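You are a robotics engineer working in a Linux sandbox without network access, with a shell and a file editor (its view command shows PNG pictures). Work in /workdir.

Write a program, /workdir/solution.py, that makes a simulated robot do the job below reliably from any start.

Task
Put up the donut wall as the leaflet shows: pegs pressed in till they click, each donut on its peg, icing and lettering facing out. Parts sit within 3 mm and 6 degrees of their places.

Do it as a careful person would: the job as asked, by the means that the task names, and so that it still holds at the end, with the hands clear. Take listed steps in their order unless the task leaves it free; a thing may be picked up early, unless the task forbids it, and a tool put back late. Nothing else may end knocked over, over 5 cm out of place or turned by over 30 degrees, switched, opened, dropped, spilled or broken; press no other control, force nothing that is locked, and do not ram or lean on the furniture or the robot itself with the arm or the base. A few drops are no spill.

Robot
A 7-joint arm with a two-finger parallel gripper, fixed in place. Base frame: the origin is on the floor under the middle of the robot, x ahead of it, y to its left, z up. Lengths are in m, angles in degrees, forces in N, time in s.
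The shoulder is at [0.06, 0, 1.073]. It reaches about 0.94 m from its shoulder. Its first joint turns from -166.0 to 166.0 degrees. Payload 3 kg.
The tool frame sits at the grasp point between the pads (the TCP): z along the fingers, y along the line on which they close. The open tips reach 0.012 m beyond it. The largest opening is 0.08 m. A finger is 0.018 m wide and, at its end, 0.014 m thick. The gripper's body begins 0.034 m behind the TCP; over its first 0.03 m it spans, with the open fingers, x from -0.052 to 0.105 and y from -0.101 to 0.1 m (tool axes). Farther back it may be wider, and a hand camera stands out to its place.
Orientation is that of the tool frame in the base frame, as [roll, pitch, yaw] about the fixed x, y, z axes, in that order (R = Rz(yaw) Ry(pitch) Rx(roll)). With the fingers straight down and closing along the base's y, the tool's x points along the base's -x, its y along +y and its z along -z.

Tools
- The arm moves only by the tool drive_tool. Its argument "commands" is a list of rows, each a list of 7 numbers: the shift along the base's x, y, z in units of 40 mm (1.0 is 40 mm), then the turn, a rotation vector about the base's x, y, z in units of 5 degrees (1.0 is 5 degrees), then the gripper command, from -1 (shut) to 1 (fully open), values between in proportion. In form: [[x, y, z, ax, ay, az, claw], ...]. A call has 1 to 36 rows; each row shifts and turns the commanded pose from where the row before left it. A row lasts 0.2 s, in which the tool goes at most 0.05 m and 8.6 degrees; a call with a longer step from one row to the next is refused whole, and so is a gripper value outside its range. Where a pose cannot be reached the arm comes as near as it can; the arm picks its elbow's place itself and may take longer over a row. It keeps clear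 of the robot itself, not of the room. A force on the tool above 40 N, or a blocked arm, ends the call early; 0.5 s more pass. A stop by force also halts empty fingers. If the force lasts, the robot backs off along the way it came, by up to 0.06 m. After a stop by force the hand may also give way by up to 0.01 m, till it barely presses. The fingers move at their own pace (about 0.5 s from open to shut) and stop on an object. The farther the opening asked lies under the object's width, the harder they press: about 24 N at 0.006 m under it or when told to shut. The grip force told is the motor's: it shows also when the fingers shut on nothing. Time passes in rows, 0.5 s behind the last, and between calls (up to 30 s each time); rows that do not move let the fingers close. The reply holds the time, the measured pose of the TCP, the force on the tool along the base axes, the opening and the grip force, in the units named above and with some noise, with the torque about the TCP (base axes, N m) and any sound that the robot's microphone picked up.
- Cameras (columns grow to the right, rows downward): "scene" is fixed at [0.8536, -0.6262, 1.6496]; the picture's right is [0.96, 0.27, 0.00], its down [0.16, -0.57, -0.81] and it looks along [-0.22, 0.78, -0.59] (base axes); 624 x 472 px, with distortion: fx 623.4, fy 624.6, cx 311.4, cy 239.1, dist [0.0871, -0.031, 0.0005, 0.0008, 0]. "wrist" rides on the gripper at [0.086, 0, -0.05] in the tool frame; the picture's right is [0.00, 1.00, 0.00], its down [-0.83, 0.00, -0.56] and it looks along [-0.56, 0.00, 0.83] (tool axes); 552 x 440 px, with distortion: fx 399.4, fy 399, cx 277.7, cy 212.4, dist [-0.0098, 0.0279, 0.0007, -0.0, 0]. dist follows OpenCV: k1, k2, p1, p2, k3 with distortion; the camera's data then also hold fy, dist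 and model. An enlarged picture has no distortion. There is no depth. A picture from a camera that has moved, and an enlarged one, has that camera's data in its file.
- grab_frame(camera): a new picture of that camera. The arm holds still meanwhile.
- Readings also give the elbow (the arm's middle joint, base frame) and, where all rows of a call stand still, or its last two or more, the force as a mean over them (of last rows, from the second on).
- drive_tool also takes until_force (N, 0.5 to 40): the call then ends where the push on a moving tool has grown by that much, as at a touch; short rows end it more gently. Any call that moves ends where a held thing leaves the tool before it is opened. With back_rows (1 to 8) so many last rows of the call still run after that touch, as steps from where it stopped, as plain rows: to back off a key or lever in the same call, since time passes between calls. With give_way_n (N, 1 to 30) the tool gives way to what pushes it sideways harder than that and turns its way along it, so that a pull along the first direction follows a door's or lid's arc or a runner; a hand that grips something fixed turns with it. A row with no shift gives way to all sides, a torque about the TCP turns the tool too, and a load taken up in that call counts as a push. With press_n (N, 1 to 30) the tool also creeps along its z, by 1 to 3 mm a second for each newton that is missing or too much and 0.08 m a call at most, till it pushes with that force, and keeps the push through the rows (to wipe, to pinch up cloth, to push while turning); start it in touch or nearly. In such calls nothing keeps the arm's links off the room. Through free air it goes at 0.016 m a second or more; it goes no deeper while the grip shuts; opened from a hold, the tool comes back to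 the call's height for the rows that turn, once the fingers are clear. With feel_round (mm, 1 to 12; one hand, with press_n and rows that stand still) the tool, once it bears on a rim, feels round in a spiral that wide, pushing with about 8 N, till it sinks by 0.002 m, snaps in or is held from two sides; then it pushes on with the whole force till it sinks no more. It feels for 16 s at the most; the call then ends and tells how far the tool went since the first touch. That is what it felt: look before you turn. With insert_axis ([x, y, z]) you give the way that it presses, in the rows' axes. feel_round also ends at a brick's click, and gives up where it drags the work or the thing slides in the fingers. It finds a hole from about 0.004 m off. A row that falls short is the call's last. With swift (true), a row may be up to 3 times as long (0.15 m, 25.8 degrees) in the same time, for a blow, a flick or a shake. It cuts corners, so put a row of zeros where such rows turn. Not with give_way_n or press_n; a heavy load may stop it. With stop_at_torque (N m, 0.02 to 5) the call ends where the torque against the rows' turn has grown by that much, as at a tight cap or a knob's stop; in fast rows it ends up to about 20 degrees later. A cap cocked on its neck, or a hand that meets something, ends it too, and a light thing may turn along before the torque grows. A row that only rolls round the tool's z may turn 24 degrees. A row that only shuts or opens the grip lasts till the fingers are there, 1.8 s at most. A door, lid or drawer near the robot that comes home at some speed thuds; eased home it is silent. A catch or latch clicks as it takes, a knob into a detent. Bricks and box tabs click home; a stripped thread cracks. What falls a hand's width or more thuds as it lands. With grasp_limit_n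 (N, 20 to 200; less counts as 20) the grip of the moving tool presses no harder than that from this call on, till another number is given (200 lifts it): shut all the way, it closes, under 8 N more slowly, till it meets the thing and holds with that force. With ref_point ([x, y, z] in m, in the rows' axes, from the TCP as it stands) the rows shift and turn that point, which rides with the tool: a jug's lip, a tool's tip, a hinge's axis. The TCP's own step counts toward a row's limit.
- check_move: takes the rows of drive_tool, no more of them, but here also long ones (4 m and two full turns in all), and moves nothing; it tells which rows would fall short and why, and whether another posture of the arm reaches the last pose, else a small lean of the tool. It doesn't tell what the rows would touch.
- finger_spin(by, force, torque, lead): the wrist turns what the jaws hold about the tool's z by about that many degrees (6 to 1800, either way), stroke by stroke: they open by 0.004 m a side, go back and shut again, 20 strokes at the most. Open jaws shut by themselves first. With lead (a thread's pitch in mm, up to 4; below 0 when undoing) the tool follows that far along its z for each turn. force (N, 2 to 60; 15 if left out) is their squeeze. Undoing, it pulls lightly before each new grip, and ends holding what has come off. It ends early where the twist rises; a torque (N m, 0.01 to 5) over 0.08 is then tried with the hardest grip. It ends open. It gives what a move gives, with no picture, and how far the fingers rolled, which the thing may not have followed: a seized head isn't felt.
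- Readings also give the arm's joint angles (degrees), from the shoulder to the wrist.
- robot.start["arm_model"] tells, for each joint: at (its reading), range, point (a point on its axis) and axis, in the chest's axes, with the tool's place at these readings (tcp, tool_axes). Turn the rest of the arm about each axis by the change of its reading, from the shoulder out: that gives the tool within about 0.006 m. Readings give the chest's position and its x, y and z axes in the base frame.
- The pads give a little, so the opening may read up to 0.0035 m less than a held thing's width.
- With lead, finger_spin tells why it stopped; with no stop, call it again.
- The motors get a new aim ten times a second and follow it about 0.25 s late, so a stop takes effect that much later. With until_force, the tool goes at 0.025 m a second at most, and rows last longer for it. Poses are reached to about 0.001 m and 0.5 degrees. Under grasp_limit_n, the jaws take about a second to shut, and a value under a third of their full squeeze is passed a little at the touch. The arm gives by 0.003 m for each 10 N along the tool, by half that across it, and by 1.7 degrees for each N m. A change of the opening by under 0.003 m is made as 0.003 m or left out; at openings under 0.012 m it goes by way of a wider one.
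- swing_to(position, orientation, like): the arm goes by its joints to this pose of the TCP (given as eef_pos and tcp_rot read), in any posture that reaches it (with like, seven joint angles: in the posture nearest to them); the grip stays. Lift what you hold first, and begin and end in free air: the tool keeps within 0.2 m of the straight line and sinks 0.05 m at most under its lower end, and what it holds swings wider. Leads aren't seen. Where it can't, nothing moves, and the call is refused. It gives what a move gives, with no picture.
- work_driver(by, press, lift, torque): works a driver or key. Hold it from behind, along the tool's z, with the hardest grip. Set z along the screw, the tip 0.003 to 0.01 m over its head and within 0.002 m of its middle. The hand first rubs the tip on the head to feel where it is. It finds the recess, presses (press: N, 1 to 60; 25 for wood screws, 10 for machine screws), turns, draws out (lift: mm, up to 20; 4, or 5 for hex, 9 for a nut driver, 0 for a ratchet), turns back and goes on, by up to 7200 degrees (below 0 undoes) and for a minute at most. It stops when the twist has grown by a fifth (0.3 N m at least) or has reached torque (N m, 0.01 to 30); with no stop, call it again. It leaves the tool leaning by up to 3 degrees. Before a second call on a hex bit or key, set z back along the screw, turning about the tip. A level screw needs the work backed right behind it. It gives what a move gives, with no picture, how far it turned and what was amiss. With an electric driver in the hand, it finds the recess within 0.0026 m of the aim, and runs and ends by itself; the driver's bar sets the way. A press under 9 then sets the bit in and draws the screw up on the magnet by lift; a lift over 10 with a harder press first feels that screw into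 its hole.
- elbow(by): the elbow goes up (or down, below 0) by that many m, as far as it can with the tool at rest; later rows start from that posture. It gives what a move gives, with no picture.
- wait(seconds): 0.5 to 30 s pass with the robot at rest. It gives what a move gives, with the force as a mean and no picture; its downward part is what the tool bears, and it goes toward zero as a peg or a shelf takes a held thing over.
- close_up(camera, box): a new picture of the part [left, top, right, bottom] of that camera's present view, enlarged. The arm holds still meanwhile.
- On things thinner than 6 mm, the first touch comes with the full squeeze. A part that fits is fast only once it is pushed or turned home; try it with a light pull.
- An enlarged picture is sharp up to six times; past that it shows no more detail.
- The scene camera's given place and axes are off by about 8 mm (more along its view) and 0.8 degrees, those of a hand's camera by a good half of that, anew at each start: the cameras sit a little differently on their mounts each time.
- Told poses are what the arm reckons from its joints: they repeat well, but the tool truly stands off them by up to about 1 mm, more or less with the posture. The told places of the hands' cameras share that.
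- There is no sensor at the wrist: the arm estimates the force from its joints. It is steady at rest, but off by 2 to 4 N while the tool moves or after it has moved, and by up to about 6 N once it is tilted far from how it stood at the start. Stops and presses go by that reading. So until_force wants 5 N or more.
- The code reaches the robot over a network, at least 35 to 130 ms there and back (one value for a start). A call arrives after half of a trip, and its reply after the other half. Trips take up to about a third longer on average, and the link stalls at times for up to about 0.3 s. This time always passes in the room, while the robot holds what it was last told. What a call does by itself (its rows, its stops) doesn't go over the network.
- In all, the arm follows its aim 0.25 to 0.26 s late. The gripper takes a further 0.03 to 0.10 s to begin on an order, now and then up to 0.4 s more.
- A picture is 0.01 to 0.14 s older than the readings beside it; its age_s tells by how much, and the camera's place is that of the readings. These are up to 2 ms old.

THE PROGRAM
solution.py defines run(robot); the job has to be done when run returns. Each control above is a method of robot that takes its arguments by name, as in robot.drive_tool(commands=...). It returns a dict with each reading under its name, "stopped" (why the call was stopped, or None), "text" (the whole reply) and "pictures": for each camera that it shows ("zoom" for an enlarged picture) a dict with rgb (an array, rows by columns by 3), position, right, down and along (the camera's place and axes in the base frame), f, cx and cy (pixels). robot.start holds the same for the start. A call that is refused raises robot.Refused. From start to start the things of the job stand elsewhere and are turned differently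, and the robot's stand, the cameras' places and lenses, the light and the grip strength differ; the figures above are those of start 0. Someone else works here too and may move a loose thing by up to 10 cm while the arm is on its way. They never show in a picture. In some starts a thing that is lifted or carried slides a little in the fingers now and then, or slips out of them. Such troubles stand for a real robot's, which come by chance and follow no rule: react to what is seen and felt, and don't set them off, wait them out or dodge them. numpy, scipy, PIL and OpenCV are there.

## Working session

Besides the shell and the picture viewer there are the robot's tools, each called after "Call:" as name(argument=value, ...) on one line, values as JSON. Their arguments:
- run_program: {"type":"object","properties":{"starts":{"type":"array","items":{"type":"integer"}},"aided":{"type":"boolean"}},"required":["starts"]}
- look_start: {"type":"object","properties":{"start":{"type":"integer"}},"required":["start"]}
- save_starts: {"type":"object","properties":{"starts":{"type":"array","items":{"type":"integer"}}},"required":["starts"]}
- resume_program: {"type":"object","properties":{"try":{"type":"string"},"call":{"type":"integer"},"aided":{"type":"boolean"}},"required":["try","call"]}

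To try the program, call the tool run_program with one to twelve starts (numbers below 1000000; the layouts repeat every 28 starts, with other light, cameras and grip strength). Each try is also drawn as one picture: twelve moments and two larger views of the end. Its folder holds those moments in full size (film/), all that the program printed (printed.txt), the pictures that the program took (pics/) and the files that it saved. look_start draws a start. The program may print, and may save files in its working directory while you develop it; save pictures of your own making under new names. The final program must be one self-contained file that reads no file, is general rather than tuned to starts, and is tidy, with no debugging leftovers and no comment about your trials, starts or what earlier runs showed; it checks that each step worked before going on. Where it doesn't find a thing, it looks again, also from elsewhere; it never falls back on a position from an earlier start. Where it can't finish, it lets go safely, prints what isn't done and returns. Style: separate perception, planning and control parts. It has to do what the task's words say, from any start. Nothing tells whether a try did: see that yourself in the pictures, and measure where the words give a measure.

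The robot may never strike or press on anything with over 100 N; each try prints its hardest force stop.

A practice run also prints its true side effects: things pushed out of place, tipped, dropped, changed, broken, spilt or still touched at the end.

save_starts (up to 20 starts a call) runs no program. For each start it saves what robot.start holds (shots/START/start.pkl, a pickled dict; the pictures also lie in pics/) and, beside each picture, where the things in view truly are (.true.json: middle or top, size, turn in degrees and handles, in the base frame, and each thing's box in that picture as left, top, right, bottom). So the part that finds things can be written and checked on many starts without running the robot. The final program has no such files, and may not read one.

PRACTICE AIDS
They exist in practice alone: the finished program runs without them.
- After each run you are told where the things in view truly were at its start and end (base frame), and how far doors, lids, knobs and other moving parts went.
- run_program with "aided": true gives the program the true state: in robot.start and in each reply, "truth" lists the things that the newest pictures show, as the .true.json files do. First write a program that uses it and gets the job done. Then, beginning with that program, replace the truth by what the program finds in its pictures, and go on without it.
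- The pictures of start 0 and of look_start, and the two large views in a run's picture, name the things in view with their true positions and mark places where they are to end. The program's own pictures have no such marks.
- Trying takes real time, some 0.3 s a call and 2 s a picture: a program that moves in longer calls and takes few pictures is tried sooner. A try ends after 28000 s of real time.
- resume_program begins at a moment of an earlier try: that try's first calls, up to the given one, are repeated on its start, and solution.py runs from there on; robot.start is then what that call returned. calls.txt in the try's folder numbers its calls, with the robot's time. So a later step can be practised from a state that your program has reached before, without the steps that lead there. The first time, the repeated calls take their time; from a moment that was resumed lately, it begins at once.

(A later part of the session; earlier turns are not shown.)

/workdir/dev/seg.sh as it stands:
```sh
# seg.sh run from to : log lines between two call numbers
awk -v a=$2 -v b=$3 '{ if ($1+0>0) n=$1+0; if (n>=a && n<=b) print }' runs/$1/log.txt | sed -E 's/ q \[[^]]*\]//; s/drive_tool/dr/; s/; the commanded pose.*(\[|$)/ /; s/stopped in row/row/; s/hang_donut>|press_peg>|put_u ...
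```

Call:
run_program(starts=[24,43,46,51,54,56,57,58,59,60,61,62], aided=true)

```text
start 24: the program ran to its end; ended at 757 s after 543 calls; force stops 0; side effects: none; picture: runs/027_start24/film.png
truly, at the start (base frame, m): peg board middle [0.198, 0.814, 0.856], turned 57.0 degrees; donut sign middle [0.342, 0.576, 0.761], turned -90.0 degrees; pink ring donut middle [0.521, 0.313, 0.757], turned -45.0 degrees; brown ring donut middle [0.691, 0.289, 0.757], turned 7.0 degrees; white ring donut middle [0.73, 0.452, 0.757], turned -106.0 degrees; white ring donut middle [0.778, 0.31, 0.757], turned 24.0 degrees; pink ring donut middle [0.628, 0.394, 0.757], turned 97.0 degrees; brown ring donut middle [0.466, 0.409, 0.75], turned 171.0 degrees; donut peg middle [0.181, 0.658, 0.773], turned -52.0 degrees; donut peg middle [0.219, 0.687, 0.773], turned -52.0 degrees; donut peg middle [0.257, 0.716, 0.773], turned -52.0 degrees; donut peg middle [0.21, 0.62, 0.773], turned -52.0 degrees; donut peg middle [0.248, 0.649, 0.773], turned -52.0 degrees; donut peg middle [0.286, 0.678, 0.773], turned -52.0 degrees
truly, at the end (base frame, m): peg board middle [0.556, 0.604, 0.856], turned -45.0 degrees; donut sign middle [0.556, 0.604, 0.969], turned -45.0 degrees; pink ring donut middle [0.48, 0.649, 0.902], turned 131.0 degrees; brown ring donut middle [0.6, 0.528, 0.828], turned 136.0 degrees; white ring donut middle [0.479, 0.648, 0.828], turned -114.0 degrees; white ring donut middle [0.599, 0.527, 0.903], turned 132.0 degrees; pink ring donut middle [0.54, 0.589, 0.828], turned 129.0 degrees; brown ring donut middle [0.539, 0.588, 0.903], turned -45.0 degrees; donut peg middle [0.6, 0.528, 0.905], turned 135.0 degrees; donut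 peg middle [0.479, 0.648, 0.905], turned 135.0 degrees; donut peg middle [0.539, 0.588, 0.905], turned 135.0 degrees; donut peg middle [0.48, 0.648, 0.83], turned -160.0 degrees; donut peg middle [0.54, 0.588, 0.831], turned -47.0 degrees; donut peg middle [0.6, 0.528, 0.83], turned -47.0 degrees; marble foot middle [0.559, 0.608, 0.756], turned -45.0 degrees; peg holder middle [0.234, 0.67, 0.748], turned -51.0 degrees

start 43: the program ran to its end; ended at 981 s after 654 calls; force stops 0; side effects: none; picture: runs/027_start43/film.png
truly, at the start (base frame, m): peg board middle [0.18, 0.762, 0.856], turned 27.0 degrees; donut sign middle [0.038, 0.79, 0.761], turned 38.0 degrees; pink ring donut middle [0.466, 0.376, 0.75], turned 45.0 degrees; brown ring donut middle [0.587, 0.344, 0.756], turned -130.0 degrees; white ring donut middle [0.596, 0.162, 0.757], turned 123.0 degrees; white ring donut middle [0.692, 0.347, 0.757], turned -13.0 degrees; pink ring donut middle [0.629, 0.081, 0.75], turned 125.0 degrees; brown ring donut middle [0.711, 0.194, 0.756], turned 167.0 degrees; donut peg middle [0.206, 0.618, 0.773], turned -34.0 degrees; donut peg middle [0.233, 0.658, 0.773], turned -34.0 degrees; donut peg middle [0.259, 0.698, 0.773], turned -34.0 degrees; donut peg middle [0.246, 0.591, 0.773], turned -34.0 degrees; donut peg middle [0.272, 0.631, 0.773], turned -34.0 degrees; donut peg middle [0.299, 0.671, 0.773], turned -34.0 degrees; peg holder middle [0.252, 0.645, 0.748], turned -34.0 degrees; board holder middle [0.18, 0.762, 0.757], turned -63.0 degrees
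truly, at the end (base frame, m): peg board middle [0.485, 0.533, 0.856], turned -45.0 degrees; donut sign middle [0.485, 0.533, 0.969], turned -45.0 degrees; pink ring donut middle [0.409, 0.577, 0.903], turned 133.0 degrees; brown ring donut middle [0.469, 0.518, 0.903], turned 132.0 degrees; white ring donut middle [0.53, 0.458, 0.903], turned -39.0 degrees; white ring donut middle [0.41, 0.578, 0.828], turned 133.0 degrees; pink ring donut middle [0.469, 0.517, 0.827], turned -55.0 degrees; brown ring donut middle [0.529, 0.457, 0.828], turned -44.0 degrees; donut peg middle [0.409, 0.577, 0.83], turned 135.0 degrees; donut peg middle [0.529, 0.457, 0.905], turned -49.0 degrees; donut peg middle [0.469, 0.517, 0.905], turned 134.0 degrees; donut peg middle [0.529, 0.457, 0.831], turned 136.0 degrees; donut peg middle [0.469, 0.517, 0.83], turned 145.0 degrees; donut peg middle [0.409, 0.577, 0.905], turned 135.0 degrees; marble foot middle [0.488, 0.537, 0.756], turned -45.0 degrees; peg holder middle [0.252, 0.642, 0.748], turned -33.0 degrees

start 46: the program ran to its end; ended at 686 s after 471 calls; force stops 0; side effects: none; picture: runs/027_start46/film.png
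truly, at the start (base frame, m): peg board middle [0.177, 0.671, 0.856], turned 26.0 degrees; donut sign middle [0.514, 0.336, 0.761], turned -41.0 degrees; pink ring donut middle [0.485, 0.235, 0.75], turned 17.0 degrees; brown ring donut middle [0.62, 0.046, 0.752], turned -148.0 degrees; white ring donut middle [0.73, 0.212, 0.757], turned -34.0 degrees; white ring donut middle [0.839, 0.258, 0.755], turned 19.0 degrees; pink ring donut middle [0.408, 0.419, 0.75], turned 29.0 degrees; brown ring donut middle [0.713, 0.114, 0.757], turned 146.0 degrees; donut peg middle [0.221, 0.458, 0.773], turned -30.0 degrees; donut peg middle [0.245, 0.5, 0.773], turned -30.0 degrees; donut peg middle [0.268, 0.542, 0.773], turned -30.0 degrees; donut peg middle [0.263, 0.434, 0.773], turned -30.0 degrees; donut peg middle [0.286, 0.476, 0.773], turned -30.0 degrees; donut peg middle [0.31, 0.518, 0.773], turned -30.0 degrees; peg holder middle [0.266, 0.488, 0.748], turned -30.0 degrees; board holder middle [0.177, 0.671, 0.757], turned -64.0 degrees
truly, at the end (base frame, m): peg board middle [0.52, 0.499, 0.856], turned -45.0 degrees; donut sign middle [0.52, 0.498, 0.969], turned -45.0 degrees; pink ring donut middle [0.443, 0.542, 0.903], turned -36.0 degrees; brown ring donut middle [0.503, 0.482, 0.903], turned -52.0 degrees; white ring donut middle [0.563, 0.421, 0.902], turned 125.0 degrees; white ring donut middle [0.443, 0.543, 0.828], turned -45.0 degrees; pink ring donut middle [0.503, 0.482, 0.828], turned 134.0 degrees; brown ring donut middle [0.563, 0.422, 0.828], turned -43.0 degrees; donut peg middle [0.503, 0.482, 0.905], turned 135.0 degrees; donut peg middle [0.564, 0.422, 0.905], turned 135.0 degrees; donut peg middle [0.443, 0.542, 0.905], turned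 135.0 degrees; donut peg middle [0.564, 0.422, 0.831], turned 137.0 degrees; donut peg middle [0.504, 0.483, 0.83], turned 136.0 degrees; donut peg middle [0.444, 0.543, 0.83], turned -50.0 degrees; marble foot middle [0.523, 0.502, 0.756], turned -45.0 degrees; peg holder middle [0.265, 0.488, 0.748], turned -29.0 degrees

start 51: the program ran to its end; ended at 1084 s after 749 calls; force stops 0; side effects: none; picture: runs/027_start51/film.png
truly, at the start (base frame, m): peg board middle [0.349, 0.802, 0.856], turned 50.0 degrees; donut sign middle [0.563, 0.454, 0.761], turned 134.0 degrees; pink ring donut middle [0.637, 0.33, 0.75], turned -142.0 degrees; brown ring donut middle [0.424, 0.469, 0.75], turned 4.0 degrees; white ring donut middle [0.791, 0.378, 0.755], turned 160.0 degrees; white ring donut middle [0.841, 0.278, 0.757], turned 70.0 degrees; pink ring donut middle [0.715, 0.271, 0.757], turned 39.0 degrees; brown ring donut middle [0.845, 0.145, 0.755], turned -105.0 degrees; donut peg middle [0.335, 0.582, 0.773], turned -20.0 degrees; donut peg middle [0.351, 0.628, 0.773], turned -20.0 degrees; donut peg middle [0.368, 0.673, 0.773], turned -20.0 degrees; donut peg middle [0.38, 0.566, 0.773], turned -20.0 degrees; donut peg middle [0.396, 0.611, 0.773], turned -20.0 degrees; donut peg middle [0.413, 0.656, 0.773], turned -20.0 degrees
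truly, at the end (base frame, m): peg board middle [0.626, 0.534, 0.856], turned -45.0 degrees; donut sign middle [0.626, 0.534, 0.969], turned -45.0 degrees; pink ring donut middle [0.55, 0.578, 0.903], turned 166.0 degrees; brown ring donut middle [0.611, 0.518, 0.903], turned 118.0 degrees; white ring donut middle [0.551, 0.579, 0.828], turned 135.0 degrees; white ring donut middle [0.671, 0.459, 0.902], turned -47.0 degrees; pink ring donut middle [0.61, 0.518, 0.828], turned 134.0 degrees; brown ring donut middle [0.671, 0.459, 0.828], turned -45.0 degrees; donut peg middle [0.67, 0.458, 0.905], turned 135.0 degrees; donut peg middle [0.61, 0.518, 0.905], turned 135.0 degrees; donut peg middle [0.55, 0.578, 0.905], turned -108.0 degrees; donut peg middle [0.67, 0.458, 0.83], turned 133.0 degrees; donut peg middle [0.61, 0.518, 0.83], turned 137.0 degrees; donut peg middle [0.55, 0.578, 0.831], turned -95.0 degrees; marble foot middle [0.629, 0.537, 0.756], turned -45.0 degrees; peg holder middle [0.374, 0.619, 0.748], turned -20.0 degrees

start 54: the program ran to its end; ended at 794 s after 566 calls; force stops 0; side effects: none; picture: runs/027_start54/film.png
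truly, at the start (base frame, m): peg board middle [0.14, 0.753, 0.856], turned 46.0 degrees; donut sign middle [0.384, 0.752, 0.761], turned 32.0 degrees; pink ring donut middle [0.472, 0.377, 0.75], turned 144.0 degrees; brown ring donut middle [0.293, 0.437, 0.75], turned 47.0 degrees; white ring donut middle [0.733, 0.343, 0.757], turned -170.0 degrees; white ring donut middle [0.724, 0.174, 0.75], turned -122.0 degrees; pink ring donut middle [0.427, 0.228, 0.75], turned 43.0 degrees; brown ring donut middle [0.58, 0.323, 0.757], turned -4.0 degrees; donut peg middle [0.146, 0.567, 0.773], turned -17.0 degrees; donut peg middle [0.161, 0.613, 0.773], turned -17.0 degrees; donut peg middle [0.175, 0.658, 0.773], turned -17.0 degrees; donut peg middle [0.192, 0.552, 0.773], turned -17.0 degrees; donut peg middle [0.206, 0.598, 0.773], turned -17.0 degrees; donut peg middle [0.221, 0.644, 0.773], turned -17.0 degrees; peg holder middle [0.183, 0.605, 0.748], turned -17.0 degrees
truly, at the end (base frame, m): peg board middle [0.485, 0.534, 0.856], turned -45.0 degrees; donut sign middle [0.485, 0.534, 0.969], turned -45.0 degrees; pink ring donut middle [0.469, 0.518, 0.828], turned -46.0 degrees; brown ring donut middle [0.47, 0.519, 0.903], turned 134.0 degrees; white ring donut middle [0.41, 0.579, 0.828], turned -46.0 degrees; white ring donut middle [0.529, 0.457, 0.903], turned -45.0 degrees; pink ring donut middle [0.409, 0.578, 0.903], turned 128.0 degrees; brown ring donut middle [0.529, 0.458, 0.828], turned 135.0 degrees; donut peg middle [0.409, 0.578, 0.83], turned 135.0 degrees; donut peg middle [0.409, 0.578, 0.905], turned 135.0 degrees; donut peg middle [0.529, 0.457, 0.905], turned 135.0 degrees; donut peg middle [0.529, 0.458, 0.83], turned 136.0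 degrees; donut peg middle [0.469, 0.518, 0.83], turned 135.0 degrees; donut peg middle [0.469, 0.518, 0.905], turned 42.0 degrees; marble foot middle [0.488, 0.537, 0.756], turned -45.0 degrees; peg holder middle [0.184, 0.607, 0.748], turned -17.0 degrees

start 56: the program ran to its end; ended at 755 s after 490 calls; force stops 0; side effects: none; picture: runs/027_start56/film.png
truly, at the start (base frame, m): peg board middle [0.288, 0.704, 0.856], turned 53.0 degrees; donut sign middle [0.388, 0.488, 0.761], turned -115.0 degrees; pink ring donut middle [0.651, 0.188, 0.757], turned -165.0 degrees; brown ring donut middle [0.484, 0.397, 0.75], turned 59.0 degrees; white ring donut middle [0.552, 0.312, 0.75], turned 124.0 degrees; white ring donut middle [0.888, 0.2, 0.755], turned 115.0 degrees; pink ring donut middle [0.749, 0.347, 0.756], turned 39.0 degrees; brown ring donut middle [0.772, 0.106, 0.757], turned -83.0 degrees; donut peg middle [0.26, 0.556, 0.773], turned -45.0 degrees; donut peg middle [0.294, 0.59, 0.773], turned -45.0 degrees; donut peg middle [0.328, 0.624, 0.773], turned -45.0 degrees; donut peg middle [0.294, 0.522, 0.773], turned -45.0 degrees; donut peg middle [0.328, 0.556, 0.773], turned -45.0 degrees; donut peg middle [0.362, 0.59, 0.773], turned -45.0 degrees; peg holder middle [0.311, 0.573, 0.748], turned -45.0 degrees; marble foot middle [0.594, 0.502, 0.756], turned -45.0 degrees
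truly, at the end (base frame, m): peg board middle [0.59, 0.499, 0.856], turned -45.0 degrees; donut sign middle [0.589, 0.498, 0.969], turned -45.0 degrees; pink ring donut middle [0.514, 0.543, 0.903], turned 136.0 degrees; brown ring donut middle [0.574, 0.483, 0.903], turned 132.0 degrees; white ring donut middle [0.634, 0.423, 0.903], turned -44.0 degrees; white ring donut middle [0.514, 0.544, 0.828], turned 133.0 degrees; pink ring donut middle [0.575, 0.483, 0.828], turned -42.0 degrees; brown ring donut middle [0.635, 0.424, 0.828], turned 135.0 degrees; donut peg middle [0.634, 0.423, 0.905], turned -119.0 degrees; donut peg middle [0.573, 0.483, 0.905], turned 135.0 degrees; donut peg middle [0.513, 0.543, 0.905], turned -100.0 degrees; donut peg middle [0.634, 0.423, 0.831], turned 136.0 degrees; donut peg middle [0.574, 0.483, 0.83], turned 137.0 degrees; donut peg middle [0.514, 0.543, 0.831], turned -102.0 degrees; marble foot middle [0.594, 0.502, 0.756], turned -45.0 degrees; peg holder middle [0.312, 0.573, 0.748], turned -45.0 degrees

start 57: the program ran to its end; ended at 796 s after 494 calls; force stops 0; side effects: none; picture: runs/027_start57/film.png
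truly, at the start (base frame, m): peg board middle [0.268, 0.648, 0.856], turned 73.0 degrees; donut sign middle [0.45, 0.383, 0.761], turned 55.0 degrees; pink ring donut middle [0.616, 0.108, 0.75], turned -158.0 degrees; brown ring donut middle [0.544, 0.21, 0.75], turned 102.0 degrees; white ring donut middle [0.555, 0.352, 0.75], turned -109.0 degrees; white ring donut middle [0.857, 0.29, 0.756], turned 139.0 degrees; pink ring donut middle [0.78, -0.002, 0.75], turned -151.0 degrees; brown ring donut middle [0.72, 0.256, 0.756], turned -131.0 degrees; donut peg middle [0.343, 0.438, 0.773], turned -43.0 degrees; donut peg middle [0.376, 0.473, 0.773], turned -43.0 degrees; donut peg middle [0.408, 0.508, 0.773], turned -43.0 degrees; donut peg middle [0.379, 0.405, 0.773], turned -43.0 degrees; donut peg middle [0.411, 0.441, 0.773], turned -43.0 degrees; donut peg middle [0.444, 0.476, 0.773], turned -43.0 degrees
truly, at the end (base frame, m): peg board middle [0.626, 0.463, 0.856], turned -45.0 degrees; donut sign middle [0.626, 0.462, 0.969], turned -45.0 degrees; pink ring donut middle [0.549, 0.506, 0.903], turned -51.0 degrees; brown ring donut middle [0.61, 0.446, 0.903], turned -45.0 degrees; white ring donut middle [0.67, 0.386, 0.903], turned 139.0 degrees; white ring donut middle [0.55, 0.507, 0.828], turned -46.0 degrees; pink ring donut middle [0.611, 0.447, 0.828], turned 136.0 degrees; brown ring donut middle [0.67, 0.386, 0.828], turned -44.0 degrees; donut peg middle [0.55, 0.507, 0.831], turned 135.0 degrees; donut peg middle [0.67, 0.386, 0.906], turned 135.0 degrees; donut peg middle [0.55, 0.506, 0.905], turned -176.0 degrees; donut peg middle [0.61, 0.447, 0.831], turned -125.0 degrees; donut peg middle [0.67, 0.387, 0.831], turned 136.0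 degrees; donut peg middle [0.61, 0.446, 0.906], turned -117.0 degrees; marble foot middle [0.629, 0.467, 0.756], turned -45.0 degrees; peg holder middle [0.393, 0.456, 0.748], turned -43.0 degrees

start 58: the program ran to its end; ended at 812 s after 530 calls; force stops 0; side effects: none; picture: runs/027_start58/film.png
truly, at the start (base frame, m): peg board middle [0.198, 0.799, 0.856], turned 54.0 degrees; donut sign middle [0.273, 0.677, 0.761], turned 139.0 degrees; pink ring donut middle [0.412, 0.242, 0.75], turned -178.0 degrees; brown ring donut middle [0.517, 0.179, 0.757], turned 157.0 degrees; white ring donut middle [0.395, 0.424, 0.75], turned 110.0 degrees; white ring donut middle [0.809, 0.256, 0.755], turned 10.0 degrees; pink ring donut middle [0.716, 0.301, 0.757], turned -75.0 degrees; brown ring donut middle [0.719, 0.167, 0.757], turned -26.0 degrees; donut peg middle [0.209, 0.473, 0.773], turned -17.0 degrees; donut peg middle [0.223, 0.519, 0.773], turned -17.0 degrees; donut peg middle [0.237, 0.565, 0.773], turned -17.0 degrees; donut peg middle [0.255, 0.459, 0.773], turned -17.0 degrees; donut peg middle [0.269, 0.505, 0.773], turned -17.0 degrees; donut peg middle [0.283, 0.551, 0.773], turned -17.0 degrees; slate platter middle [0.647, 0.208, 0.743], turned -40.0 degrees
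truly, at the end (base frame, m): peg board middle [0.521, 0.498, 0.856], turned -45.0 degrees; donut sign middle [0.52, 0.498, 0.969], turned -45.0 degrees; pink ring donut middle [0.445, 0.542, 0.903], turned -47.0 degrees; brown ring donut middle [0.505, 0.481, 0.903], turned -45.0 degrees; white ring donut middle [0.565, 0.423, 0.903], turned -45.0 degrees; white ring donut middle [0.445, 0.543, 0.828], turned 121.0 degrees; pink ring donut middle [0.506, 0.483, 0.827], turned 137.0 degrees; brown ring donut middle [0.564, 0.422, 0.828], turned 136.0 degrees; donut peg middle [0.505, 0.482, 0.905], turned 135.0 degrees; donut peg middle [0.565, 0.422, 0.905], turned -45.0 degrees; donut peg middle [0.445, 0.542, 0.906], turned -138.0 degrees; donut peg middle [0.565, 0.422, 0.83], turned 136.0 degrees; donut peg middle [0.505, 0.482, 0.83], turned 137.0 degrees; donut peg middle [0.445, 0.542, 0.83], turned -110.0 degrees; marble foot middle [0.523, 0.502, 0.756], turned -45.0 degrees; peg holder middle [0.246, 0.51, 0.748], turned -18.0 degrees

start 59: the program ran to its end; ended at 791 s after 515 calls; force stops 0; side effects: none; picture: runs/027_start59/film.png
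truly, at the start (base frame, m): peg board middle [0.328, 0.576, 0.856], turned 25.0 degrees; donut sign middle [0.435, 0.193, 0.761], turned -48.0 degrees; pink ring donut middle [0.615, 0.025, 0.75], turned 102.0 degrees; brown ring donut middle [0.819, 0.127, 0.755], turned 104.0 degrees; white ring donut middle [0.905, -0.076, 0.75], turned 44.0 degrees; white ring donut middle [0.843, -0.026, 0.757], turned -132.0 degrees; pink ring donut middle [0.781, -0.177, 0.754], turned -65.0 degrees; brown ring donut middle [0.515, 0.103, 0.75], turned 172.0 degrees; donut peg middle [0.276, 0.347, 0.773], turned -48.0 degrees; donut peg middle [0.311, 0.379, 0.773], turned -48.0 degrees; donut peg middle [0.347, 0.411, 0.773], turned -48.0 degrees; donut peg middle [0.308, 0.311, 0.773], turned -48.0 degrees; donut peg middle [0.344, 0.344, 0.773], turned -48.0 degrees; donut peg middle [0.379, 0.376, 0.773], turned -48.0 degrees; peg holder middle [0.328, 0.361, 0.748], turned -48.0 degrees; board holder middle [0.328, 0.576, 0.757], turned -65.0 degrees
truly, at the end (base frame, m): peg board middle [0.627, 0.251, 0.856], turned -45.0 degrees; donut sign middle [0.626, 0.251, 0.969], turned -45.0 degrees; pink ring donut middle [0.55, 0.295, 0.903], turned -44.0 degrees; brown ring donut middle [0.67, 0.174, 0.828], turned -46.0 degrees; white ring donut middle [0.55, 0.295, 0.828], turned -44.0 degrees; white ring donut middle [0.67, 0.174, 0.903], turned 139.0 degrees; pink ring donut middle [0.61, 0.234, 0.828], turned 132.0 degrees; brown ring donut middle [0.611, 0.236, 0.903], turned -46.0 degrees; donut peg middle [0.55, 0.295, 0.905], turned 135.0 degrees; donut peg middle [0.671, 0.175, 0.906], turned 135.0 degrees; donut peg middle [0.61, 0.235, 0.905],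 turned 135.0 degrees; donut peg middle [0.55, 0.295, 0.831], turned -137.0 degrees; donut peg middle [0.611, 0.235, 0.831], turned 135.0 degrees; donut peg middle [0.671, 0.175, 0.831], turned 134.0 degrees; marble foot middle [0.629, 0.254, 0.756], turned -45.0 degrees; peg holder middle [0.329, 0.36, 0.748], turned -48.0 degrees

start 60: the program ran to its end; ended at 812 s after 534 calls; force stops 0; side effects: none; picture: runs/027_start60/film.png
truly, at the start (base frame, m): peg board middle [0.249, 0.651, 0.856], turned 42.0 degrees; donut sign middle [0.458, 0.685, 0.761], turned 129.0 degrees; pink ring donut middle [0.922, 0.195, 0.757], turned 101.0 degrees; brown ring donut middle [0.492, 0.322, 0.75], turned -128.0 degrees; white ring donut middle [0.592, 0.235, 0.75], turned 162.0 degrees; white ring donut middle [0.781, 0.197, 0.757], turned 153.0 degrees; pink ring donut middle [0.819, 0.301, 0.757], turned -97.0 degrees; brown ring donut middle [0.852, 0.124, 0.757], turned 146.0 degrees; donut peg middle [0.284, 0.537, 0.773], turned -54.0 degrees; donut peg middle [0.322, 0.565, 0.773], turned -54.0 degrees; donut peg middle [0.361, 0.594, 0.773], turned -54.0 degrees; donut peg middle [0.312, 0.498, 0.773], turned -54.0 degrees; donut peg middle [0.351, 0.527, 0.773], turned -54.0 degrees; donut peg middle [0.389, 0.555, 0.773], turned -54.0 degrees
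truly, at the end (base frame, m): peg board middle [0.627, 0.463, 0.856], turned -45.0 degrees; donut sign middle [0.626, 0.463, 0.969], turned -45.0 degrees; pink ring donut middle [0.612, 0.447, 0.827], turned 132.0 degrees; brown ring donut middle [0.611, 0.447, 0.903], turned 135.0 degrees; white ring donut middle [0.67, 0.386, 0.903], turned -42.0 degrees; white ring donut middle [0.55, 0.506, 0.828], turned -45.0 degrees; pink ring donut middle [0.55, 0.506, 0.903], turned -42.0 degrees; brown ring donut middle [0.671, 0.386, 0.828], turned -98.0 degrees; donut peg middle [0.551, 0.507, 0.905], turned -127.0 degrees; donut peg middle [0.671, 0.387, 0.906], turned -45.0 degrees; donut peg middle [0.611, 0.447, 0.905], turned -45.0 degrees; donut peg middle [0.551, 0.507, 0.831], turned -104.0 degrees; donut peg middle [0.611, 0.447, 0.83], turned 138.0 degrees; donut peg middle [0.671, 0.387, 0.831], turned 134.0 degrees; marble foot middle [0.629, 0.467, 0.756], turned -45.0 degrees; peg holder middle [0.336, 0.546, 0.748], turned -53.0 degrees

start 61: the program ran to its end; ended at 776 s after 506 calls; force stops 0; side effects: none; picture: runs/027_start61/film.png
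truly, at the start (base frame, m): peg board middle [0.157, 0.712, 0.856], turned 35.0 degrees; donut sign middle [0.328, 0.691, 0.761], turned -71.0 degrees; pink ring donut middle [0.475, 0.267, 0.75], turned 158.0 degrees; brown ring donut middle [0.828, 0.171, 0.75], turned -3.0 degrees; white ring donut middle [0.546, 0.131, 0.757], turned 169.0 degrees; white ring donut middle [0.696, 0.19, 0.757], turned -70.0 degrees; pink ring donut middle [0.423, 0.204, 0.75], turned -141.0 degrees; brown ring donut middle [0.38, 0.333, 0.75], turned -104.0 degrees; donut peg middle [0.161, 0.541, 0.773], turned -61.0 degrees; donut peg middle [0.203, 0.565, 0.773], turned -61.0 degrees; donut peg middle [0.245, 0.588, 0.773], turned -61.0 degrees; donut peg middle [0.185, 0.499, 0.773], turned -61.0 degrees; donut peg middle [0.227, 0.523, 0.773], turned -61.0 degrees; donut peg middle [0.269, 0.546, 0.773], turned -61.0 degrees; peg holder middle [0.215, 0.544, 0.748], turned -61.0 degrees; board holder middle [0.157, 0.712, 0.757], turned -55.0 degrees
truly, at the end (base frame, m): peg board middle [0.484, 0.463, 0.856], turned -45.0 degrees; donut sign middle [0.483, 0.462, 0.969], turned -45.0 degrees; pink ring donut middle [0.408, 0.507, 0.903], turned -47.0 degrees; brown ring donut middle [0.528, 0.387, 0.827], turned 129.0 degrees; white ring donut middle [0.528, 0.388, 0.903], turned -45.0 degrees; white ring donut middle [0.408, 0.507, 0.828], turned 137.0 degrees; pink ring donut middle [0.468, 0.448, 0.828], turned -48.0 degrees; brown ring donut middle [0.469, 0.447, 0.903], turned 133.0 degrees; donut peg middle [0.408, 0.507, 0.905], turned -83.0 degrees; donut peg middle [0.527, 0.387, 0.905], turned -47.0 degrees; donut peg middle [0.468, 0.447, 0.905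], turned 135.0 degrees; donut peg middle [0.408, 0.507, 0.83], turned -106.0 degrees; donut peg middle [0.468, 0.447, 0.83], turned -47.0 degrees; donut peg middle [0.528, 0.387, 0.83], turned 136.0 degrees; marble foot middle [0.488, 0.467, 0.756], turned -45.0 degrees; peg holder middle [0.216, 0.543, 0.748], turned -62.0 degrees

start 62: the program ran to its end; ended at 667 s after 465 calls; force stops 0; side effects: none; picture: runs/027_start62/film.png
truly, at the start (base frame, m): peg board middle [0.156, 0.754, 0.856], turned 77.0 degrees; donut sign middle [0.384, 0.695, 0.761], turned -148.0 degrees; pink ring donut middle [0.506, 0.076, 0.756], turned -32.0 degrees; brown ring donut middle [0.328, 0.407, 0.75], turned 63.0 degrees; white ring donut middle [0.675, 0.058, 0.75], turned 79.0 degrees; white ring donut middle [0.616, 0.275, 0.757], turned 173.0 degrees; pink ring donut middle [0.761, 0.114, 0.75], turned -153.0 degrees; brown ring donut middle [0.465, 0.304, 0.75], turned 151.0 degrees; donut peg middle [0.155, 0.462, 0.773], turned -49.0 degrees; donut peg middle [0.192, 0.493, 0.773], turned -49.0 degrees; donut peg middle [0.228, 0.524, 0.773], turned -49.0 degrees; donut peg middle [0.187, 0.425, 0.773], turned -49.0 degrees; donut peg middle [0.223, 0.457, 0.773], turned -49.0 degrees; donut peg middle [0.259, 0.488, 0.773], turned -49.0 degrees; slate platter middle [0.607, 0.173, 0.743], turned -48.0 degrees
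truly, at the end (base frame, m): peg board middle [0.485, 0.463, 0.856], turned -45.0 degrees; donut sign middle [0.484, 0.462, 0.969], turned -45.0 degrees; pink ring donut middle [0.408, 0.506, 0.903], turned 136.0 degrees; brown ring donut middle [0.468, 0.446, 0.903], turned 131.0 degrees; white ring donut middle [0.528, 0.386, 0.903], turned 134.0 degrees; white ring donut middle [0.41, 0.507, 0.828], turned 140.0 degrees; pink ring donut middle [0.469, 0.447, 0.828], turned -49.0 degrees; brown ring donut middle [0.529, 0.387, 0.828], turned -46.0 degrees; donut peg middle [0.408, 0.506, 0.905], turned -100.0 degrees; donut peg middle [0.529, 0.386, 0.905], turned -44.0 degrees; donut peg middle [0.469, 0.446, 0.905], turned 135.0 degrees; donut peg middle [0.409, 0.507, 0.831], turned -85.0 degrees; donut peg middle [0.469, 0.447, 0.831], turned 136.0 degrees; donut peg middle [0.529, 0.387, 0.831], turned 134.0 degrees; marble foot middle [0.488, 0.467, 0.756], turned -45.0 degrees; peg holder middle [0.207, 0.475, 0.748], turned -49.0 degrees
```

```bash
cd /workdir; python dev/score.py runs/027_start* | sed -E 's/ y-?[0-9]+//g; s/p9[0-9] //g'; python dev/notes.py ': |FAIL' runs/027_start* | grep -v "grasp_limit_n': 20}" | cut -c1-170; grep -H "## lean" runs/027_start*/log.txt | sed 's/runs.027_start//; s/.log.txt:## lean//' | awk '{a[$1]=a[$1]" "$2} END{for(k in a) print k, a[k]}'
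```

```text
027_start24 foot moved 0.8 | board [-1. -1. -0.] tilt 90 | sign [-1. -1. -0.] t0
     [ d93 out-1.4 z-3.0] [ d92 out0.0 z-2.0] [ d92 out1.4 z-2.0] [ d92 out0.7 z-2.0] [ d91 out-0.7 z-3.0] [ d91 out0.0 z-2.0]
027_start43 foot moved 1.0 | board [-1. -1. -0.] tilt 90 | sign [-1. -1. -0.] t0
     [ d92 out0.0 z-2.0] [ d92 out-0.7 z-2.0] [ d92 out-1.4 z-2.0] [ d92 out-1.4 z-2.0] [ d92 out0.0 z-3.0] [ d91 out0.0 z-3.0]
027_start46 foot moved 0.6 | board [-0.  0. -0.] tilt 90 | sign [-1. -1. -0.] t0
     [ d92 out0.0 z-2.0] [ d92 out0.0 z-2.0] [ d93 out1.4 z-3.0] [ d91 out0.7 z-2.0] [ d91 out1.4 z-2.0] [ d91 out0.7 z-3.0]
027_start51 foot moved 0.8 | board [-0.  0. -0.] tilt 90 | sign [-0.  0. -0.] t0
     [ d92 out0.0 z-2.0] [ d93 out-0.7 z-2.0] [ d93 out-1.4 z-3.0] [ d91 out-1.4 z-3.0] [ d92 out0.0 z-2.0] [ d92 out-1.4 z-2.0]
027_start54 foot moved 1.1 | board [-0. -0. -0.] tilt 90 | sign [-0. -0. -0.] t0
     [ d92 out0.0 z-2.0] [ d93 out-1.4 z-2.0] [ d92 out0.0 z-2.0] [ d91 out-1.4 z-2.0] [ d92 out0.0 z-2.0] [ d92 out0.0 z-2.0]
027_start56 foot moved 1.1 | board [-1.  1. -0.] tilt 90 | sign [-2.  1. -0.] t0
     [ d91 out-0.7 z-2.0] [ d92 out-0.7 z-2.0] [ d92 out0.0 z-2.0] [ d91 out-0.7 z-3.0] [ d92 out-0.7 z-2.0] [ d91 out-1.4 z-3.0]
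027_start57 foot moved 0.9 | board [-1. -1. -0.] tilt 90 | sign [-2. -1. -0.] t0
     [ d91 out0.7 z-2.0] [ d91 out0.0 z-3.0] [ d91 out0.0 z-3.0] [ d91 out0.0 z-3.0] [ d91 out-0.7 z-3.0] [ d91 out0.7 z-3.0]
027_start58 foot moved 1.1 | board [-0. -1. -0.] tilt 90 | sign [-1. -1. -0.] t0
     [ d91 out0.0 z-3.0] [ d92 out0.7 z-2.0] [ d91 out-0.7 z-2.0] [ d91 out-0.7 z-2.0] [ d92 out-1.4 z-3.0] [ d91 out0.7 z-2.0]
027_start59 foot moved 0.6 | board [ 0. -1. -0.] tilt 90 | sign [-0. -0. -0.] t0
     [ d91 out0.0 z-2.0] [ d93 out-1.4 z-2.0] [ d92 out1.4 z-3.0] [ d91 out0.0 z-3.0] [ d91 out1.4 z-3.0] [ d91 out1.4 z-3.0]
027_start60 foot moved 1.8 | board [-0. -1. -0.] tilt 90 | sign [-1. -1. -0.] t0
     [ d92 out1.4 z-2.0] [ d92 out0.0 z-2.0] [ d91 out1.4 z-3.0] [ d91 out1.4 z-3.0] [ d93 out-0.7 z-3.0] [ d91 out0.7 z-3.0]
027_start61 foot moved 1.0 | board [-2.  0. -0.] tilt 91 | sign [-3.  0. -0.] t1
     [ d91 out0.0 z-2.0] [ d92 out-0.7 z-2.0] [ d92 out-1.4 z-2.0] [ d92 out0.0 z-2.0] [ d92 out-0.7 z-2.0] [ d93 out0.0 z-3.0]
027_start62 foot moved 1.4 | board [-1. -1. -0.] tilt 90 | sign [-2. -1. -0.] t0
     [ d92 out0.0 z-2.0] [ d91 out0.7 z-2.0] [ d92 out0.7 z-2.0] [ d91 out-0.7 z-3.0] [ d91 out0.0 z-3.0] [ d91 out0.0 z-3.0]
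== runs/027_start24
  379 REFUSED swing_to it found no way there; nothing moved
  380 REFUSED swing_to it found no way there; nothing moved
  540 END:  []
== runs/027_start43
  134 drive_tool  t 209 p [0.2984, 0.6698, 0.865] F [2.0, 1.5, -2.3] op 0.0000 g 18.8 stopped in row 2: the held thing left the tool; the commanded pose is
  134 press peg: it slipped out of the fingers
  166 drive_tool  t 254 p [0.2324, 0.6552, 0.8651] F [0.6, 0.2, -1.9] op 0.0000 g 18.6 stopped in row 2: the held thing left the tool; the commanded pose is
  166 press peg: it slipped out of the fingers
  291 swing_to  t 453 p [0.4265, 0.4244, 0.9311] F [-0.1, 2.4, 2.9] op 0.0502 g 0.0 the held thing left the tool; the commanded pose is now the measured o ['heard: thud']
  295 hang donut: it slipped out of the fingers
  344 hang donut: the donut had to be laid out first
  397 drive_tool  t 612 p [0.5956, 0.1603, 0.8206] F [1.9, 0.1, -2.8] op 0.0502 g 0.1 stopped in row 6: the held thing left the tool; the commanded pose is
  401 hang donut: it slipped out of the fingers
  430 hang donut: the donut has slid too far in the fingers
  651 END:  []
== runs/027_start46
  335 hang donut: the donut had to be laid out first
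  427 hang donut: it slipped out of the fingers
  468 END:  []
== runs/027_start51
  229 hang donut: the donut is not where it was
  285 hang donut: it slipped out of the fingers
  459 hang donut: the donut had to be laid out first
  550 swing_to  t 834 p [0.7038, 0.3281, 0.9096] F [-1.2, -0.5, -1.5] op 0.0503 g 0.1 the held thing left the tool; the commanded pose is now the measured o ['heard: thud
  554 hang donut: it slipped out of the fingers
  746 END:  []
== runs/027_start54
  563 END:  []
== runs/027_start56
  330 hang donut: the donut had to be laid out first
  382 hang donut: the fingers met something
  417 hang donut: the donut had to be laid out first
  487 END:  []
== runs/027_start57
  68 put up sign: the sign did not go onto the tab
  383 hang donut: the donut had to be laid out first
  491 END:  []
== runs/027_start58
  527 END:  []
== runs/027_start59
  427 hang donut: the donut had to be laid out first
  512 END:  []
== runs/027_start60
  388 hang donut: the donut had to be laid out first
  531 END:  []
== runs/027_start61
  174 swing_to  t 278 p [0.3209, 0.4274, 0.8931] F [0.0, 1.9, -3.0] op 0.0000 g 15.6 the held thing left the tool; the commanded pose is now the measured o ['heard: thud'
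  174 press peg: it slipped out of the fingers
  271 hang donut: the fingers missed the donut
  503 END:  []
== runs/027_start62
  462 END:  []
24  -0.38 -0.7 -0.1 -0.11 -0.25
43  -0.44 -0.65 -0.23 -0.24
46  -0.57 -0.62
51  -0.5 -0.66 -0.21 -0.23 2.0 -0.75 -0.79 -0.17
54  -0.31 -0.6 -0.62 -1.43 -0.09
56  -0.2 -0.27
57  -0.41 -0.49
58  -0.36 -0.53 -0.64 -1.08 -0.08
59  -0.35 -0.34 -0.52 -0.7 -0.03
60  -0.43 -0.5 -0.94 -0.15
61  -0.37 -0.43 -0.61
62  -0.4 -0.47 -0.31
```

```bash
cd /workdir && sh dev/seg.sh 026_start50 208 226 170; grep -h "## clasp" runs/02[67]*/log.txt | tr -d '[],' | awk '{m=0; for(i=4;i<=7;i++) if($i>m) m=$i; print int(m)}' | sort -n | uniq -c | tr '\n' ' '; echo; grep -H -E "grasp_limit_n': 20}.* g ([4-9]|[1-9][0-9])\." runs/02[5-7]*/log.txt | sed -E 's/ q \[[^]]*\]//' | cut -c1-200; sh dev/seg.sh 027_start56 378 383 150; sh dev/seg.sh 027_start57 60 69 170;  sh dev/seg.sh 027_start61 252 272 150 | grep -v wait; grep -n "## lean\|## donut\|move_donut" runs/027_start51/log.txt | grep -v PIC | cut -c1-90 | tail -42
```

```text
208 swing_to  t 326 p [0.6018, -0.4159, 0.8417] F [0.2, -1.4, -2.2] op 0.0295 g 0.1  
209 PIC #35 find_a_donut>flat_donut>measure_donut>close_views>view
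## measured pink [ 0.616  -0.414   0.7583] 1.0 2 0.79
210 swing_to  t 329 p [0.6157, -0.4139, 0.8222] F [2.0, -0.3, -0.8] op 0.0295 g 0.0  
211 PIC #36 take_donut
## lies there 0.86 0.0002 0.82
212 dr  t 330 p [0.6156, -0.4144, 0.7922] F [0.7, -0.4, 0.0] op 0.0696 g 0.1  
213 dr {'until_force': 8} t 332 p [0.6159, -0.4142, 0.7623] F [2.8, -1.2, 1.1] op 0.0696 g 0.0  
214 dr  t 333 p [0.6159, -0.4142, 0.7626] F [2.8, -1.1, 1.1] op 0.0696 g 0.1  
215 dr {'grasp_limit_n': 20} t 334 p [0.6159, -0.4142, 0.7626] F [2.8, -1.1, 1.1] op 0.0596 g 0.2  
216 dr {'grasp_limit_n': 20} t 335 p [0.6161, -0.4143, 0.7628] F [2.2, -0.5, 3.6] op 0.0433 g 9.7 row 1: the held thing left the tool 
217 wait {'seconds': 0.5} t 336 p [0.6161, -0.4143, 0.7628] F [2.3, -0.3, 0.6] op 0.0503 g 1.4  
218 wait {'seconds': 0.5} t 338 p [0.6161, -0.4143, 0.7627] F [2.3, -0.2, 0.4] op 0.0503 g 1.6  
219 wait {'seconds': 0.5} t 339 p [0.6161, -0.4143, 0.7627] F [2.4, -0.3, 0.5] op 0.0503 g 1.7  
220 wait {'seconds': 0.5} t 340 p [0.6161, -0.4143, 0.7627] F [2.3, -0.3, 0.5] op 0.0503 g 0.9  
## clasp 0.0503 [1.4, 1.6, 1.7, 0.9]
221 PIC #37 take_donut>clasp
222 dr  t 342 p [0.6158, -0.4141, 0.8226] F [0.4, -0.4, -1.5] op 0.0503 g 1.1  
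223 swing_to  t 344 p [0.6722, -0.2375, 0.8605] F [2.0, -2.3, -2.4] op 0.0503 g 1.1  
224 swing_to  t 347 p [0.6936, -0.0636, 0.9285] F [1.1, -1.0, -1.7] op 0.0503 g 1.1  
225 swing_to  t 349 p [0.7252, -0.0799, 0.9063] F [0.6, -0.3, 0.5] op 0.0503 g 1.9  
226 PIC #38 hang_donut
## slid [0.4 0.2 0. ] 0.93
## wall [-0.1 -1.4 -1.1] [-0.   0.   0.1]
      6 0      72 1      80 2      56 3       6 4       3 5       3 6       1 9       1 17 
runs/025_start32/log.txt:550 drive_tool {'grasp_limit_n': 20} t 880 p [0.404, 0.3976, 0.7545] F [0.0, 1.4, 2.7] op 0.0505 g 4.3  
runs/025_start32/log.txt:692 drive_tool {'grasp_limit_n': 20} t 1106 p [0.5912, 0.2348, 0.7549] F [0.5, 1.0, 0.5] op 0.0499 g 4.0  
runs/025_start32/log.txt:1098 drive_tool {'grasp_limit_n': 20} t 1808 p [0.3781, 0.4178, 0.7545] F [1.6, 1.5, 1.5] op 0.0512 g 5.7  
runs/025_start35/log.txt:897 drive_tool {'grasp_limit_n': 20} t 1278 p [0.6703, 0.4563, 0.8294] F [-5.4, -5.4, -1.2] op 0.0519 g 8.8  
runs/025_start37/log.txt:1033 drive_tool {'grasp_limit_n': 20} t 1729 p [0.6958, 0.2751, 0.7605] F [1.1, -0.4, -1.8] op 0.0522 g 4.3  
runs/025_start41/log.txt:812 drive_tool {'grasp_limit_n': 20} t 1348 p [0.7771, 0.3493, 0.757] F [0.9, -0.7, 1.5] op 0.0510 g 11.2  
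runs/026_start23/log.txt:451 drive_tool {'grasp_limit_n': 20} t 659 p [0.7138, 0.2714, 0.7626] F [-1.3, -0.6, 2.2] op 0.0507 g 7.1  
runs/026_start50/log.txt:216 drive_tool {'grasp_limit_n': 20} t 335 p [0.6161, -0.4143, 0.7628] F [2.2, -0.5, 3.6] op 0.0433 g 9.7 stopped in row 1: the held thing left the tool; the commanded pose is
runs/026_start50/log.txt:250 drive_tool {'grasp_limit_n': 20} t 384 p [0.6015, -0.1182, 0.7546] F [2.8, 0.7, 0.3] op 0.0512 g 5.2  
runs/027_start43/log.txt:514 drive_tool {'grasp_limit_n': 20} t 771 p [0.5231, 0.452, 0.9052] F [0.1, -0.3, 1.1] op 0.0493 g 6.9  
runs/027_start51/log.txt:507 drive_tool {'grasp_limit_n': 20} t 768 p [0.714, 0.2707, 0.7611] F [0.2, -1.0, 0.7] op 0.0503 g 8.9  
runs/027_start54/log.txt:218 drive_tool {'grasp_limit_n': 20} t 340 p [0.4275, 0.2287, 0.7544] F [-1.6, -0.3, 2.8] op 0.0445 g 13.3  
runs/027_start57/log.txt:359 drive_tool {'grasp_limit_n': 20} t 602 p [0.854, 0.2875, 0.7596] F [-0.8, 0.2, 2.2] op 0.0439 g 9.6 stopped in row 1: the held thing left the tool; the commanded pose is  
378 swing_to  t 588 p [0.7596, 0.327, 0.8127] F [0.2, 1.9, -0.6] op 0.0636 g 0.0  
379 PIC #72 lay_out_donut>take_donut
## lies there 0.88 0.0004 0.73
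380 dr  t 590 p [0.7544, 0.3368, 0.7857] F [0.0, 0.3, -0.4] op 0.0694 g 0.0  
381 dr {'until_force': 8} t 592 p [0.7501, 0.3464, 0.7611] F [0.8, -1.7, 0.0] op 0.0694 g 0.1 row 6: the force on the tool changed by as much as was a
382 dr  t 593 p [0.7564, 0.3321, 0.7975] F [-1.0, 0.6, -1.2] op 0.0694 g 0.1  
## hang donut: the fingers met something
383 swing_to  t 594 p [0.7538, 0.3358, 0.8295] F [-0.8, -0.4, -0.6] op 0.0694 g 0.0  
60 swing_to  t 98 p [0.5769, 0.3824, 1.0275] F [0.6, -0.3, -0.5] op 0.0199 g 28.8  
61 swing_to  t 100 p [0.6372, 0.4516, 1.0327] F [0.4, 0.5, 0.0] op 0.0199 g 29.4  
62 swing_to  t 101 p [0.6257, 0.4626, 1.0205] F [0.6, -0.3, 0.5] op 0.0199 g 28.8  
63 dr  t 102 p [0.6257, 0.4617, 1.0017] F [0.7, -0.7, 0.9] op 0.0199 g 29.1  
64 dr  t 102 p [0.6259, 0.463, 1.0015] F [0.8, -0.5, 0.0] op 0.0199 g 28.9  
65 dr {'until_force': 7} t 104 p [0.6256, 0.4634, 0.9962] F [0.0, 0.6, 0.6] op 0.0199 g 28.7 row 6: the force on the tool changed by as much as was aske 
## sign miss [ 0.1  0.8 15.3]
66 dr {'press_n': 8, 'feel_round': 3} t 122 p [0.627, 0.4612, 0.9961] F [-1.6, 3.0, 8.4] op 0.0199 g 29.0  ['the tool went since the first touch: [0.0015, -0.0021, -0.000
## sign miss [ 1.5 -1.4 15.2]
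67 dr {'press_n': 8, 'feel_round': 6} t 138 p [0.623, 0.4665, 0.996] F [0.4, -0.8, 7.3] op 0.0199 g 29.2  ['the tool went since the first touch: [-0.0041, 0.0053, -0.0001
68 dr  t 140 p [0.622, 0.4665, 1.0206] F [-0.3, 0.0, -0.9] op 0.0199 g 28.9  
## put up sign: the sign did not go onto the tab
69 swing_to  t 142 p [0.6379, 0.4404, 1.0278] F [0.3, 0.1, -1.3] op 0.0199 g 29.1  
252 swing_to  t 416 p [0.4231, 0.2034, 0.8139] F [0.7, -1.2, 1.6] op 0.0302 g 0.1  
253 PIC #43 take_donut
## lies there 0.85 0.0006 0.82
254 dr  t 418 p [0.4235, 0.2031, 0.7838] F [-0.9, -1.0, 1.1] op 0.0702 g 0.1  
255 dr {'until_force': 8} t 420 p [0.4229, 0.2036, 0.753] F [-1.1, -0.2, 0.9] op 0.0702 g 0.1  
256 dr  t 421 p [0.4229, 0.2038, 0.7533] F [-1.1, -0.3, 1.1] op 0.0702 g 0.0  
257 dr  t 422 p [0.4228, 0.2036, 0.7544] F [-1.2, -0.5, 0.2] op 0.0702 g 0.0  
258 dr {'grasp_limit_n': 20} t 422 p [0.4233, 0.2026, 0.7543] F [-1.5, 0.0, 0.3] op 0.0583 g 0.0  
259 dr {'grasp_limit_n': 20} t 423 p [0.4233, 0.2026, 0.7543] F [-1.4, 0.3, 0.3] op 0.0500 g 0.1  
## clasp 0.05 [0.0, 0.2, 0.0, 0.1]
264 dr {'grasp_limit_n': 20} t 429 p [0.4233, 0.2026, 0.7543] F [-1.6, -0.1, 0.2] op 0.0583 g 0.0  
265 dr {'grasp_limit_n': 20} t 430 p [0.4233, 0.2026, 0.7543] F [-1.6, 0.0, 0.4] op 0.0493 g 0.1  
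## clasp 0.0493 [0.1, 0.1, 0.1, 0.1]
270 dr {'grasp_limit_n': 200} t 436 p [0.4233, 0.2026, 0.7543] F [-1.4, 0.2, 0.3] op 0.0702 g 0.1  
271 dr  t 436 p [0.4234, 0.2033, 0.8138] F [-0.9, 0.5, -0.3] op 0.0702 g 0.0  
## hang donut: the fingers missed the donut
272 swing_to  t 438 p [0.4711, 0.2489, 0.8321] F [1.6, 0.0, 0.7] op 0.0702 g 0.1  
479:## donut 1 [-0.8 -0.1 -1. ] [-0.  -0.8 -0. ]
480:## donut 2 [-0.5 -0.2 -1.7] [-0.4 -0.7 -0. ]
481:## lean -0.66
501:## donut 0 [-0.7  0.3 -1.2] [ 0.1 -0.9  0. ]
502:## donut 1 [-1.2 -0.2 -1.3] [ 0.2 -1.7  0. ]
503:## donut 2 [-0.6 -0.3 -1.8] [-0.2 -0.2  0. ]
504:## lean -0.21
706:## donut 0 [-0.5  0.3 -0.8] [-0.4 -0.6 -0. ]
707:## donut 1 [-0.9 -0.  -0.5] [ 0.4  0.3 -0. ]
708:## donut 2 [-0.3 -0.1 -1.4] [-0.1 -0.7 -0. ]
709:## donut 3 [ 0.8  0.2 -1. ] [-0.7 -1.   0. ]
710:## donut 4 [1.1 0.2 0.1] [ 1.4 -2.4 -0. ]
711:## donut 5 [ 1.9  0.2 -1.2] [ 4.1 -4.5  0. ]
712:## lean -0.23
771:## donut 0 [-4.4 -0.3  4.9] [-0.6 -3.1  0. ]
772:## donut 1 [-4.1 -0.4  5.6] [ 0.  -4.1  0. ]
773:## donut 2 [-3.4  0.1  6. ] [ 0.6 -3.8 -0. ]
774:## donut 3 [-1.9 -0.2  0.7] [-1.7 -4.2  0. ]
775:## donut 4 [-1.9  0.   1.6] [ 1.1 -5.4  0. ]
776:## donut 5 [-1.3  0.7  0.5] [-0.4 -6.8  0. ]
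777:## lean 2.0
854:## donut 0 [-0.1  0.3 -5.6] [-1.1 -1.1  0. ]
855:## donut 1 [-0.7 -0.1 -0.5] [ 0.2 -0.3 -0. ]
856:## donut 2 [-0.4 -0.1 -1.3] [ 0.7 -1.5 -0. ]
857:## donut 3 [ 0.8  0.2 -0.8] [-1.  -1.2 -0. ]
858:## donut 4 [1.2 0.2 0.2] [ 1.2 -2.7  0. ]
859:## donut 5 [ 1.4 -0.2 -1.3] [-2.6 -5.1  0. ]
860:## lean -0.75
893:## donut 0 [-0.4  0.4 -0.1] [-0.6 -1.  -0. ]
894:## donut 1 [-0.9 -0.1 -0.7] [-0.2 -0.  -0. ]
895:## donut 2 [-0.5 -0.2 -1.5] [ 0.5 -1.2  0. ]
896:## donut 3 [ 0.3  0.4 -1.3] [-1.1 -1.3  0. ]
897:## donut 4 [1.  0.3 0. ] [ 0.6 -2.7 -0. ]
898:## donut 5 [ 2.1  0.1 -1.1] [-1.5 -4.5  0. ]
899:## lean -0.79
919:## donut 0 [-0.6  0.4 -0.2] [-0.1 -1.2  0. ]
920:## donut 1 [-0.8 -0.  -0.4] [0.8 0.2 0. ]
921:## donut 2 [-0.6 -0.2 -1.4] [ 0.5 -1.4  0. ]
922:## donut 3 [ 0.8  0.3 -0.9] [-0.8 -1.2 -0. ]
923:## donut 4 [0.9 0.2 0.1] [ 0.7 -2.8 -0. ]
924:## donut 5 [ 1.4  0.1 -1.3] [-2.1 -5.4 -0. ]
925:## lean -0.17
```

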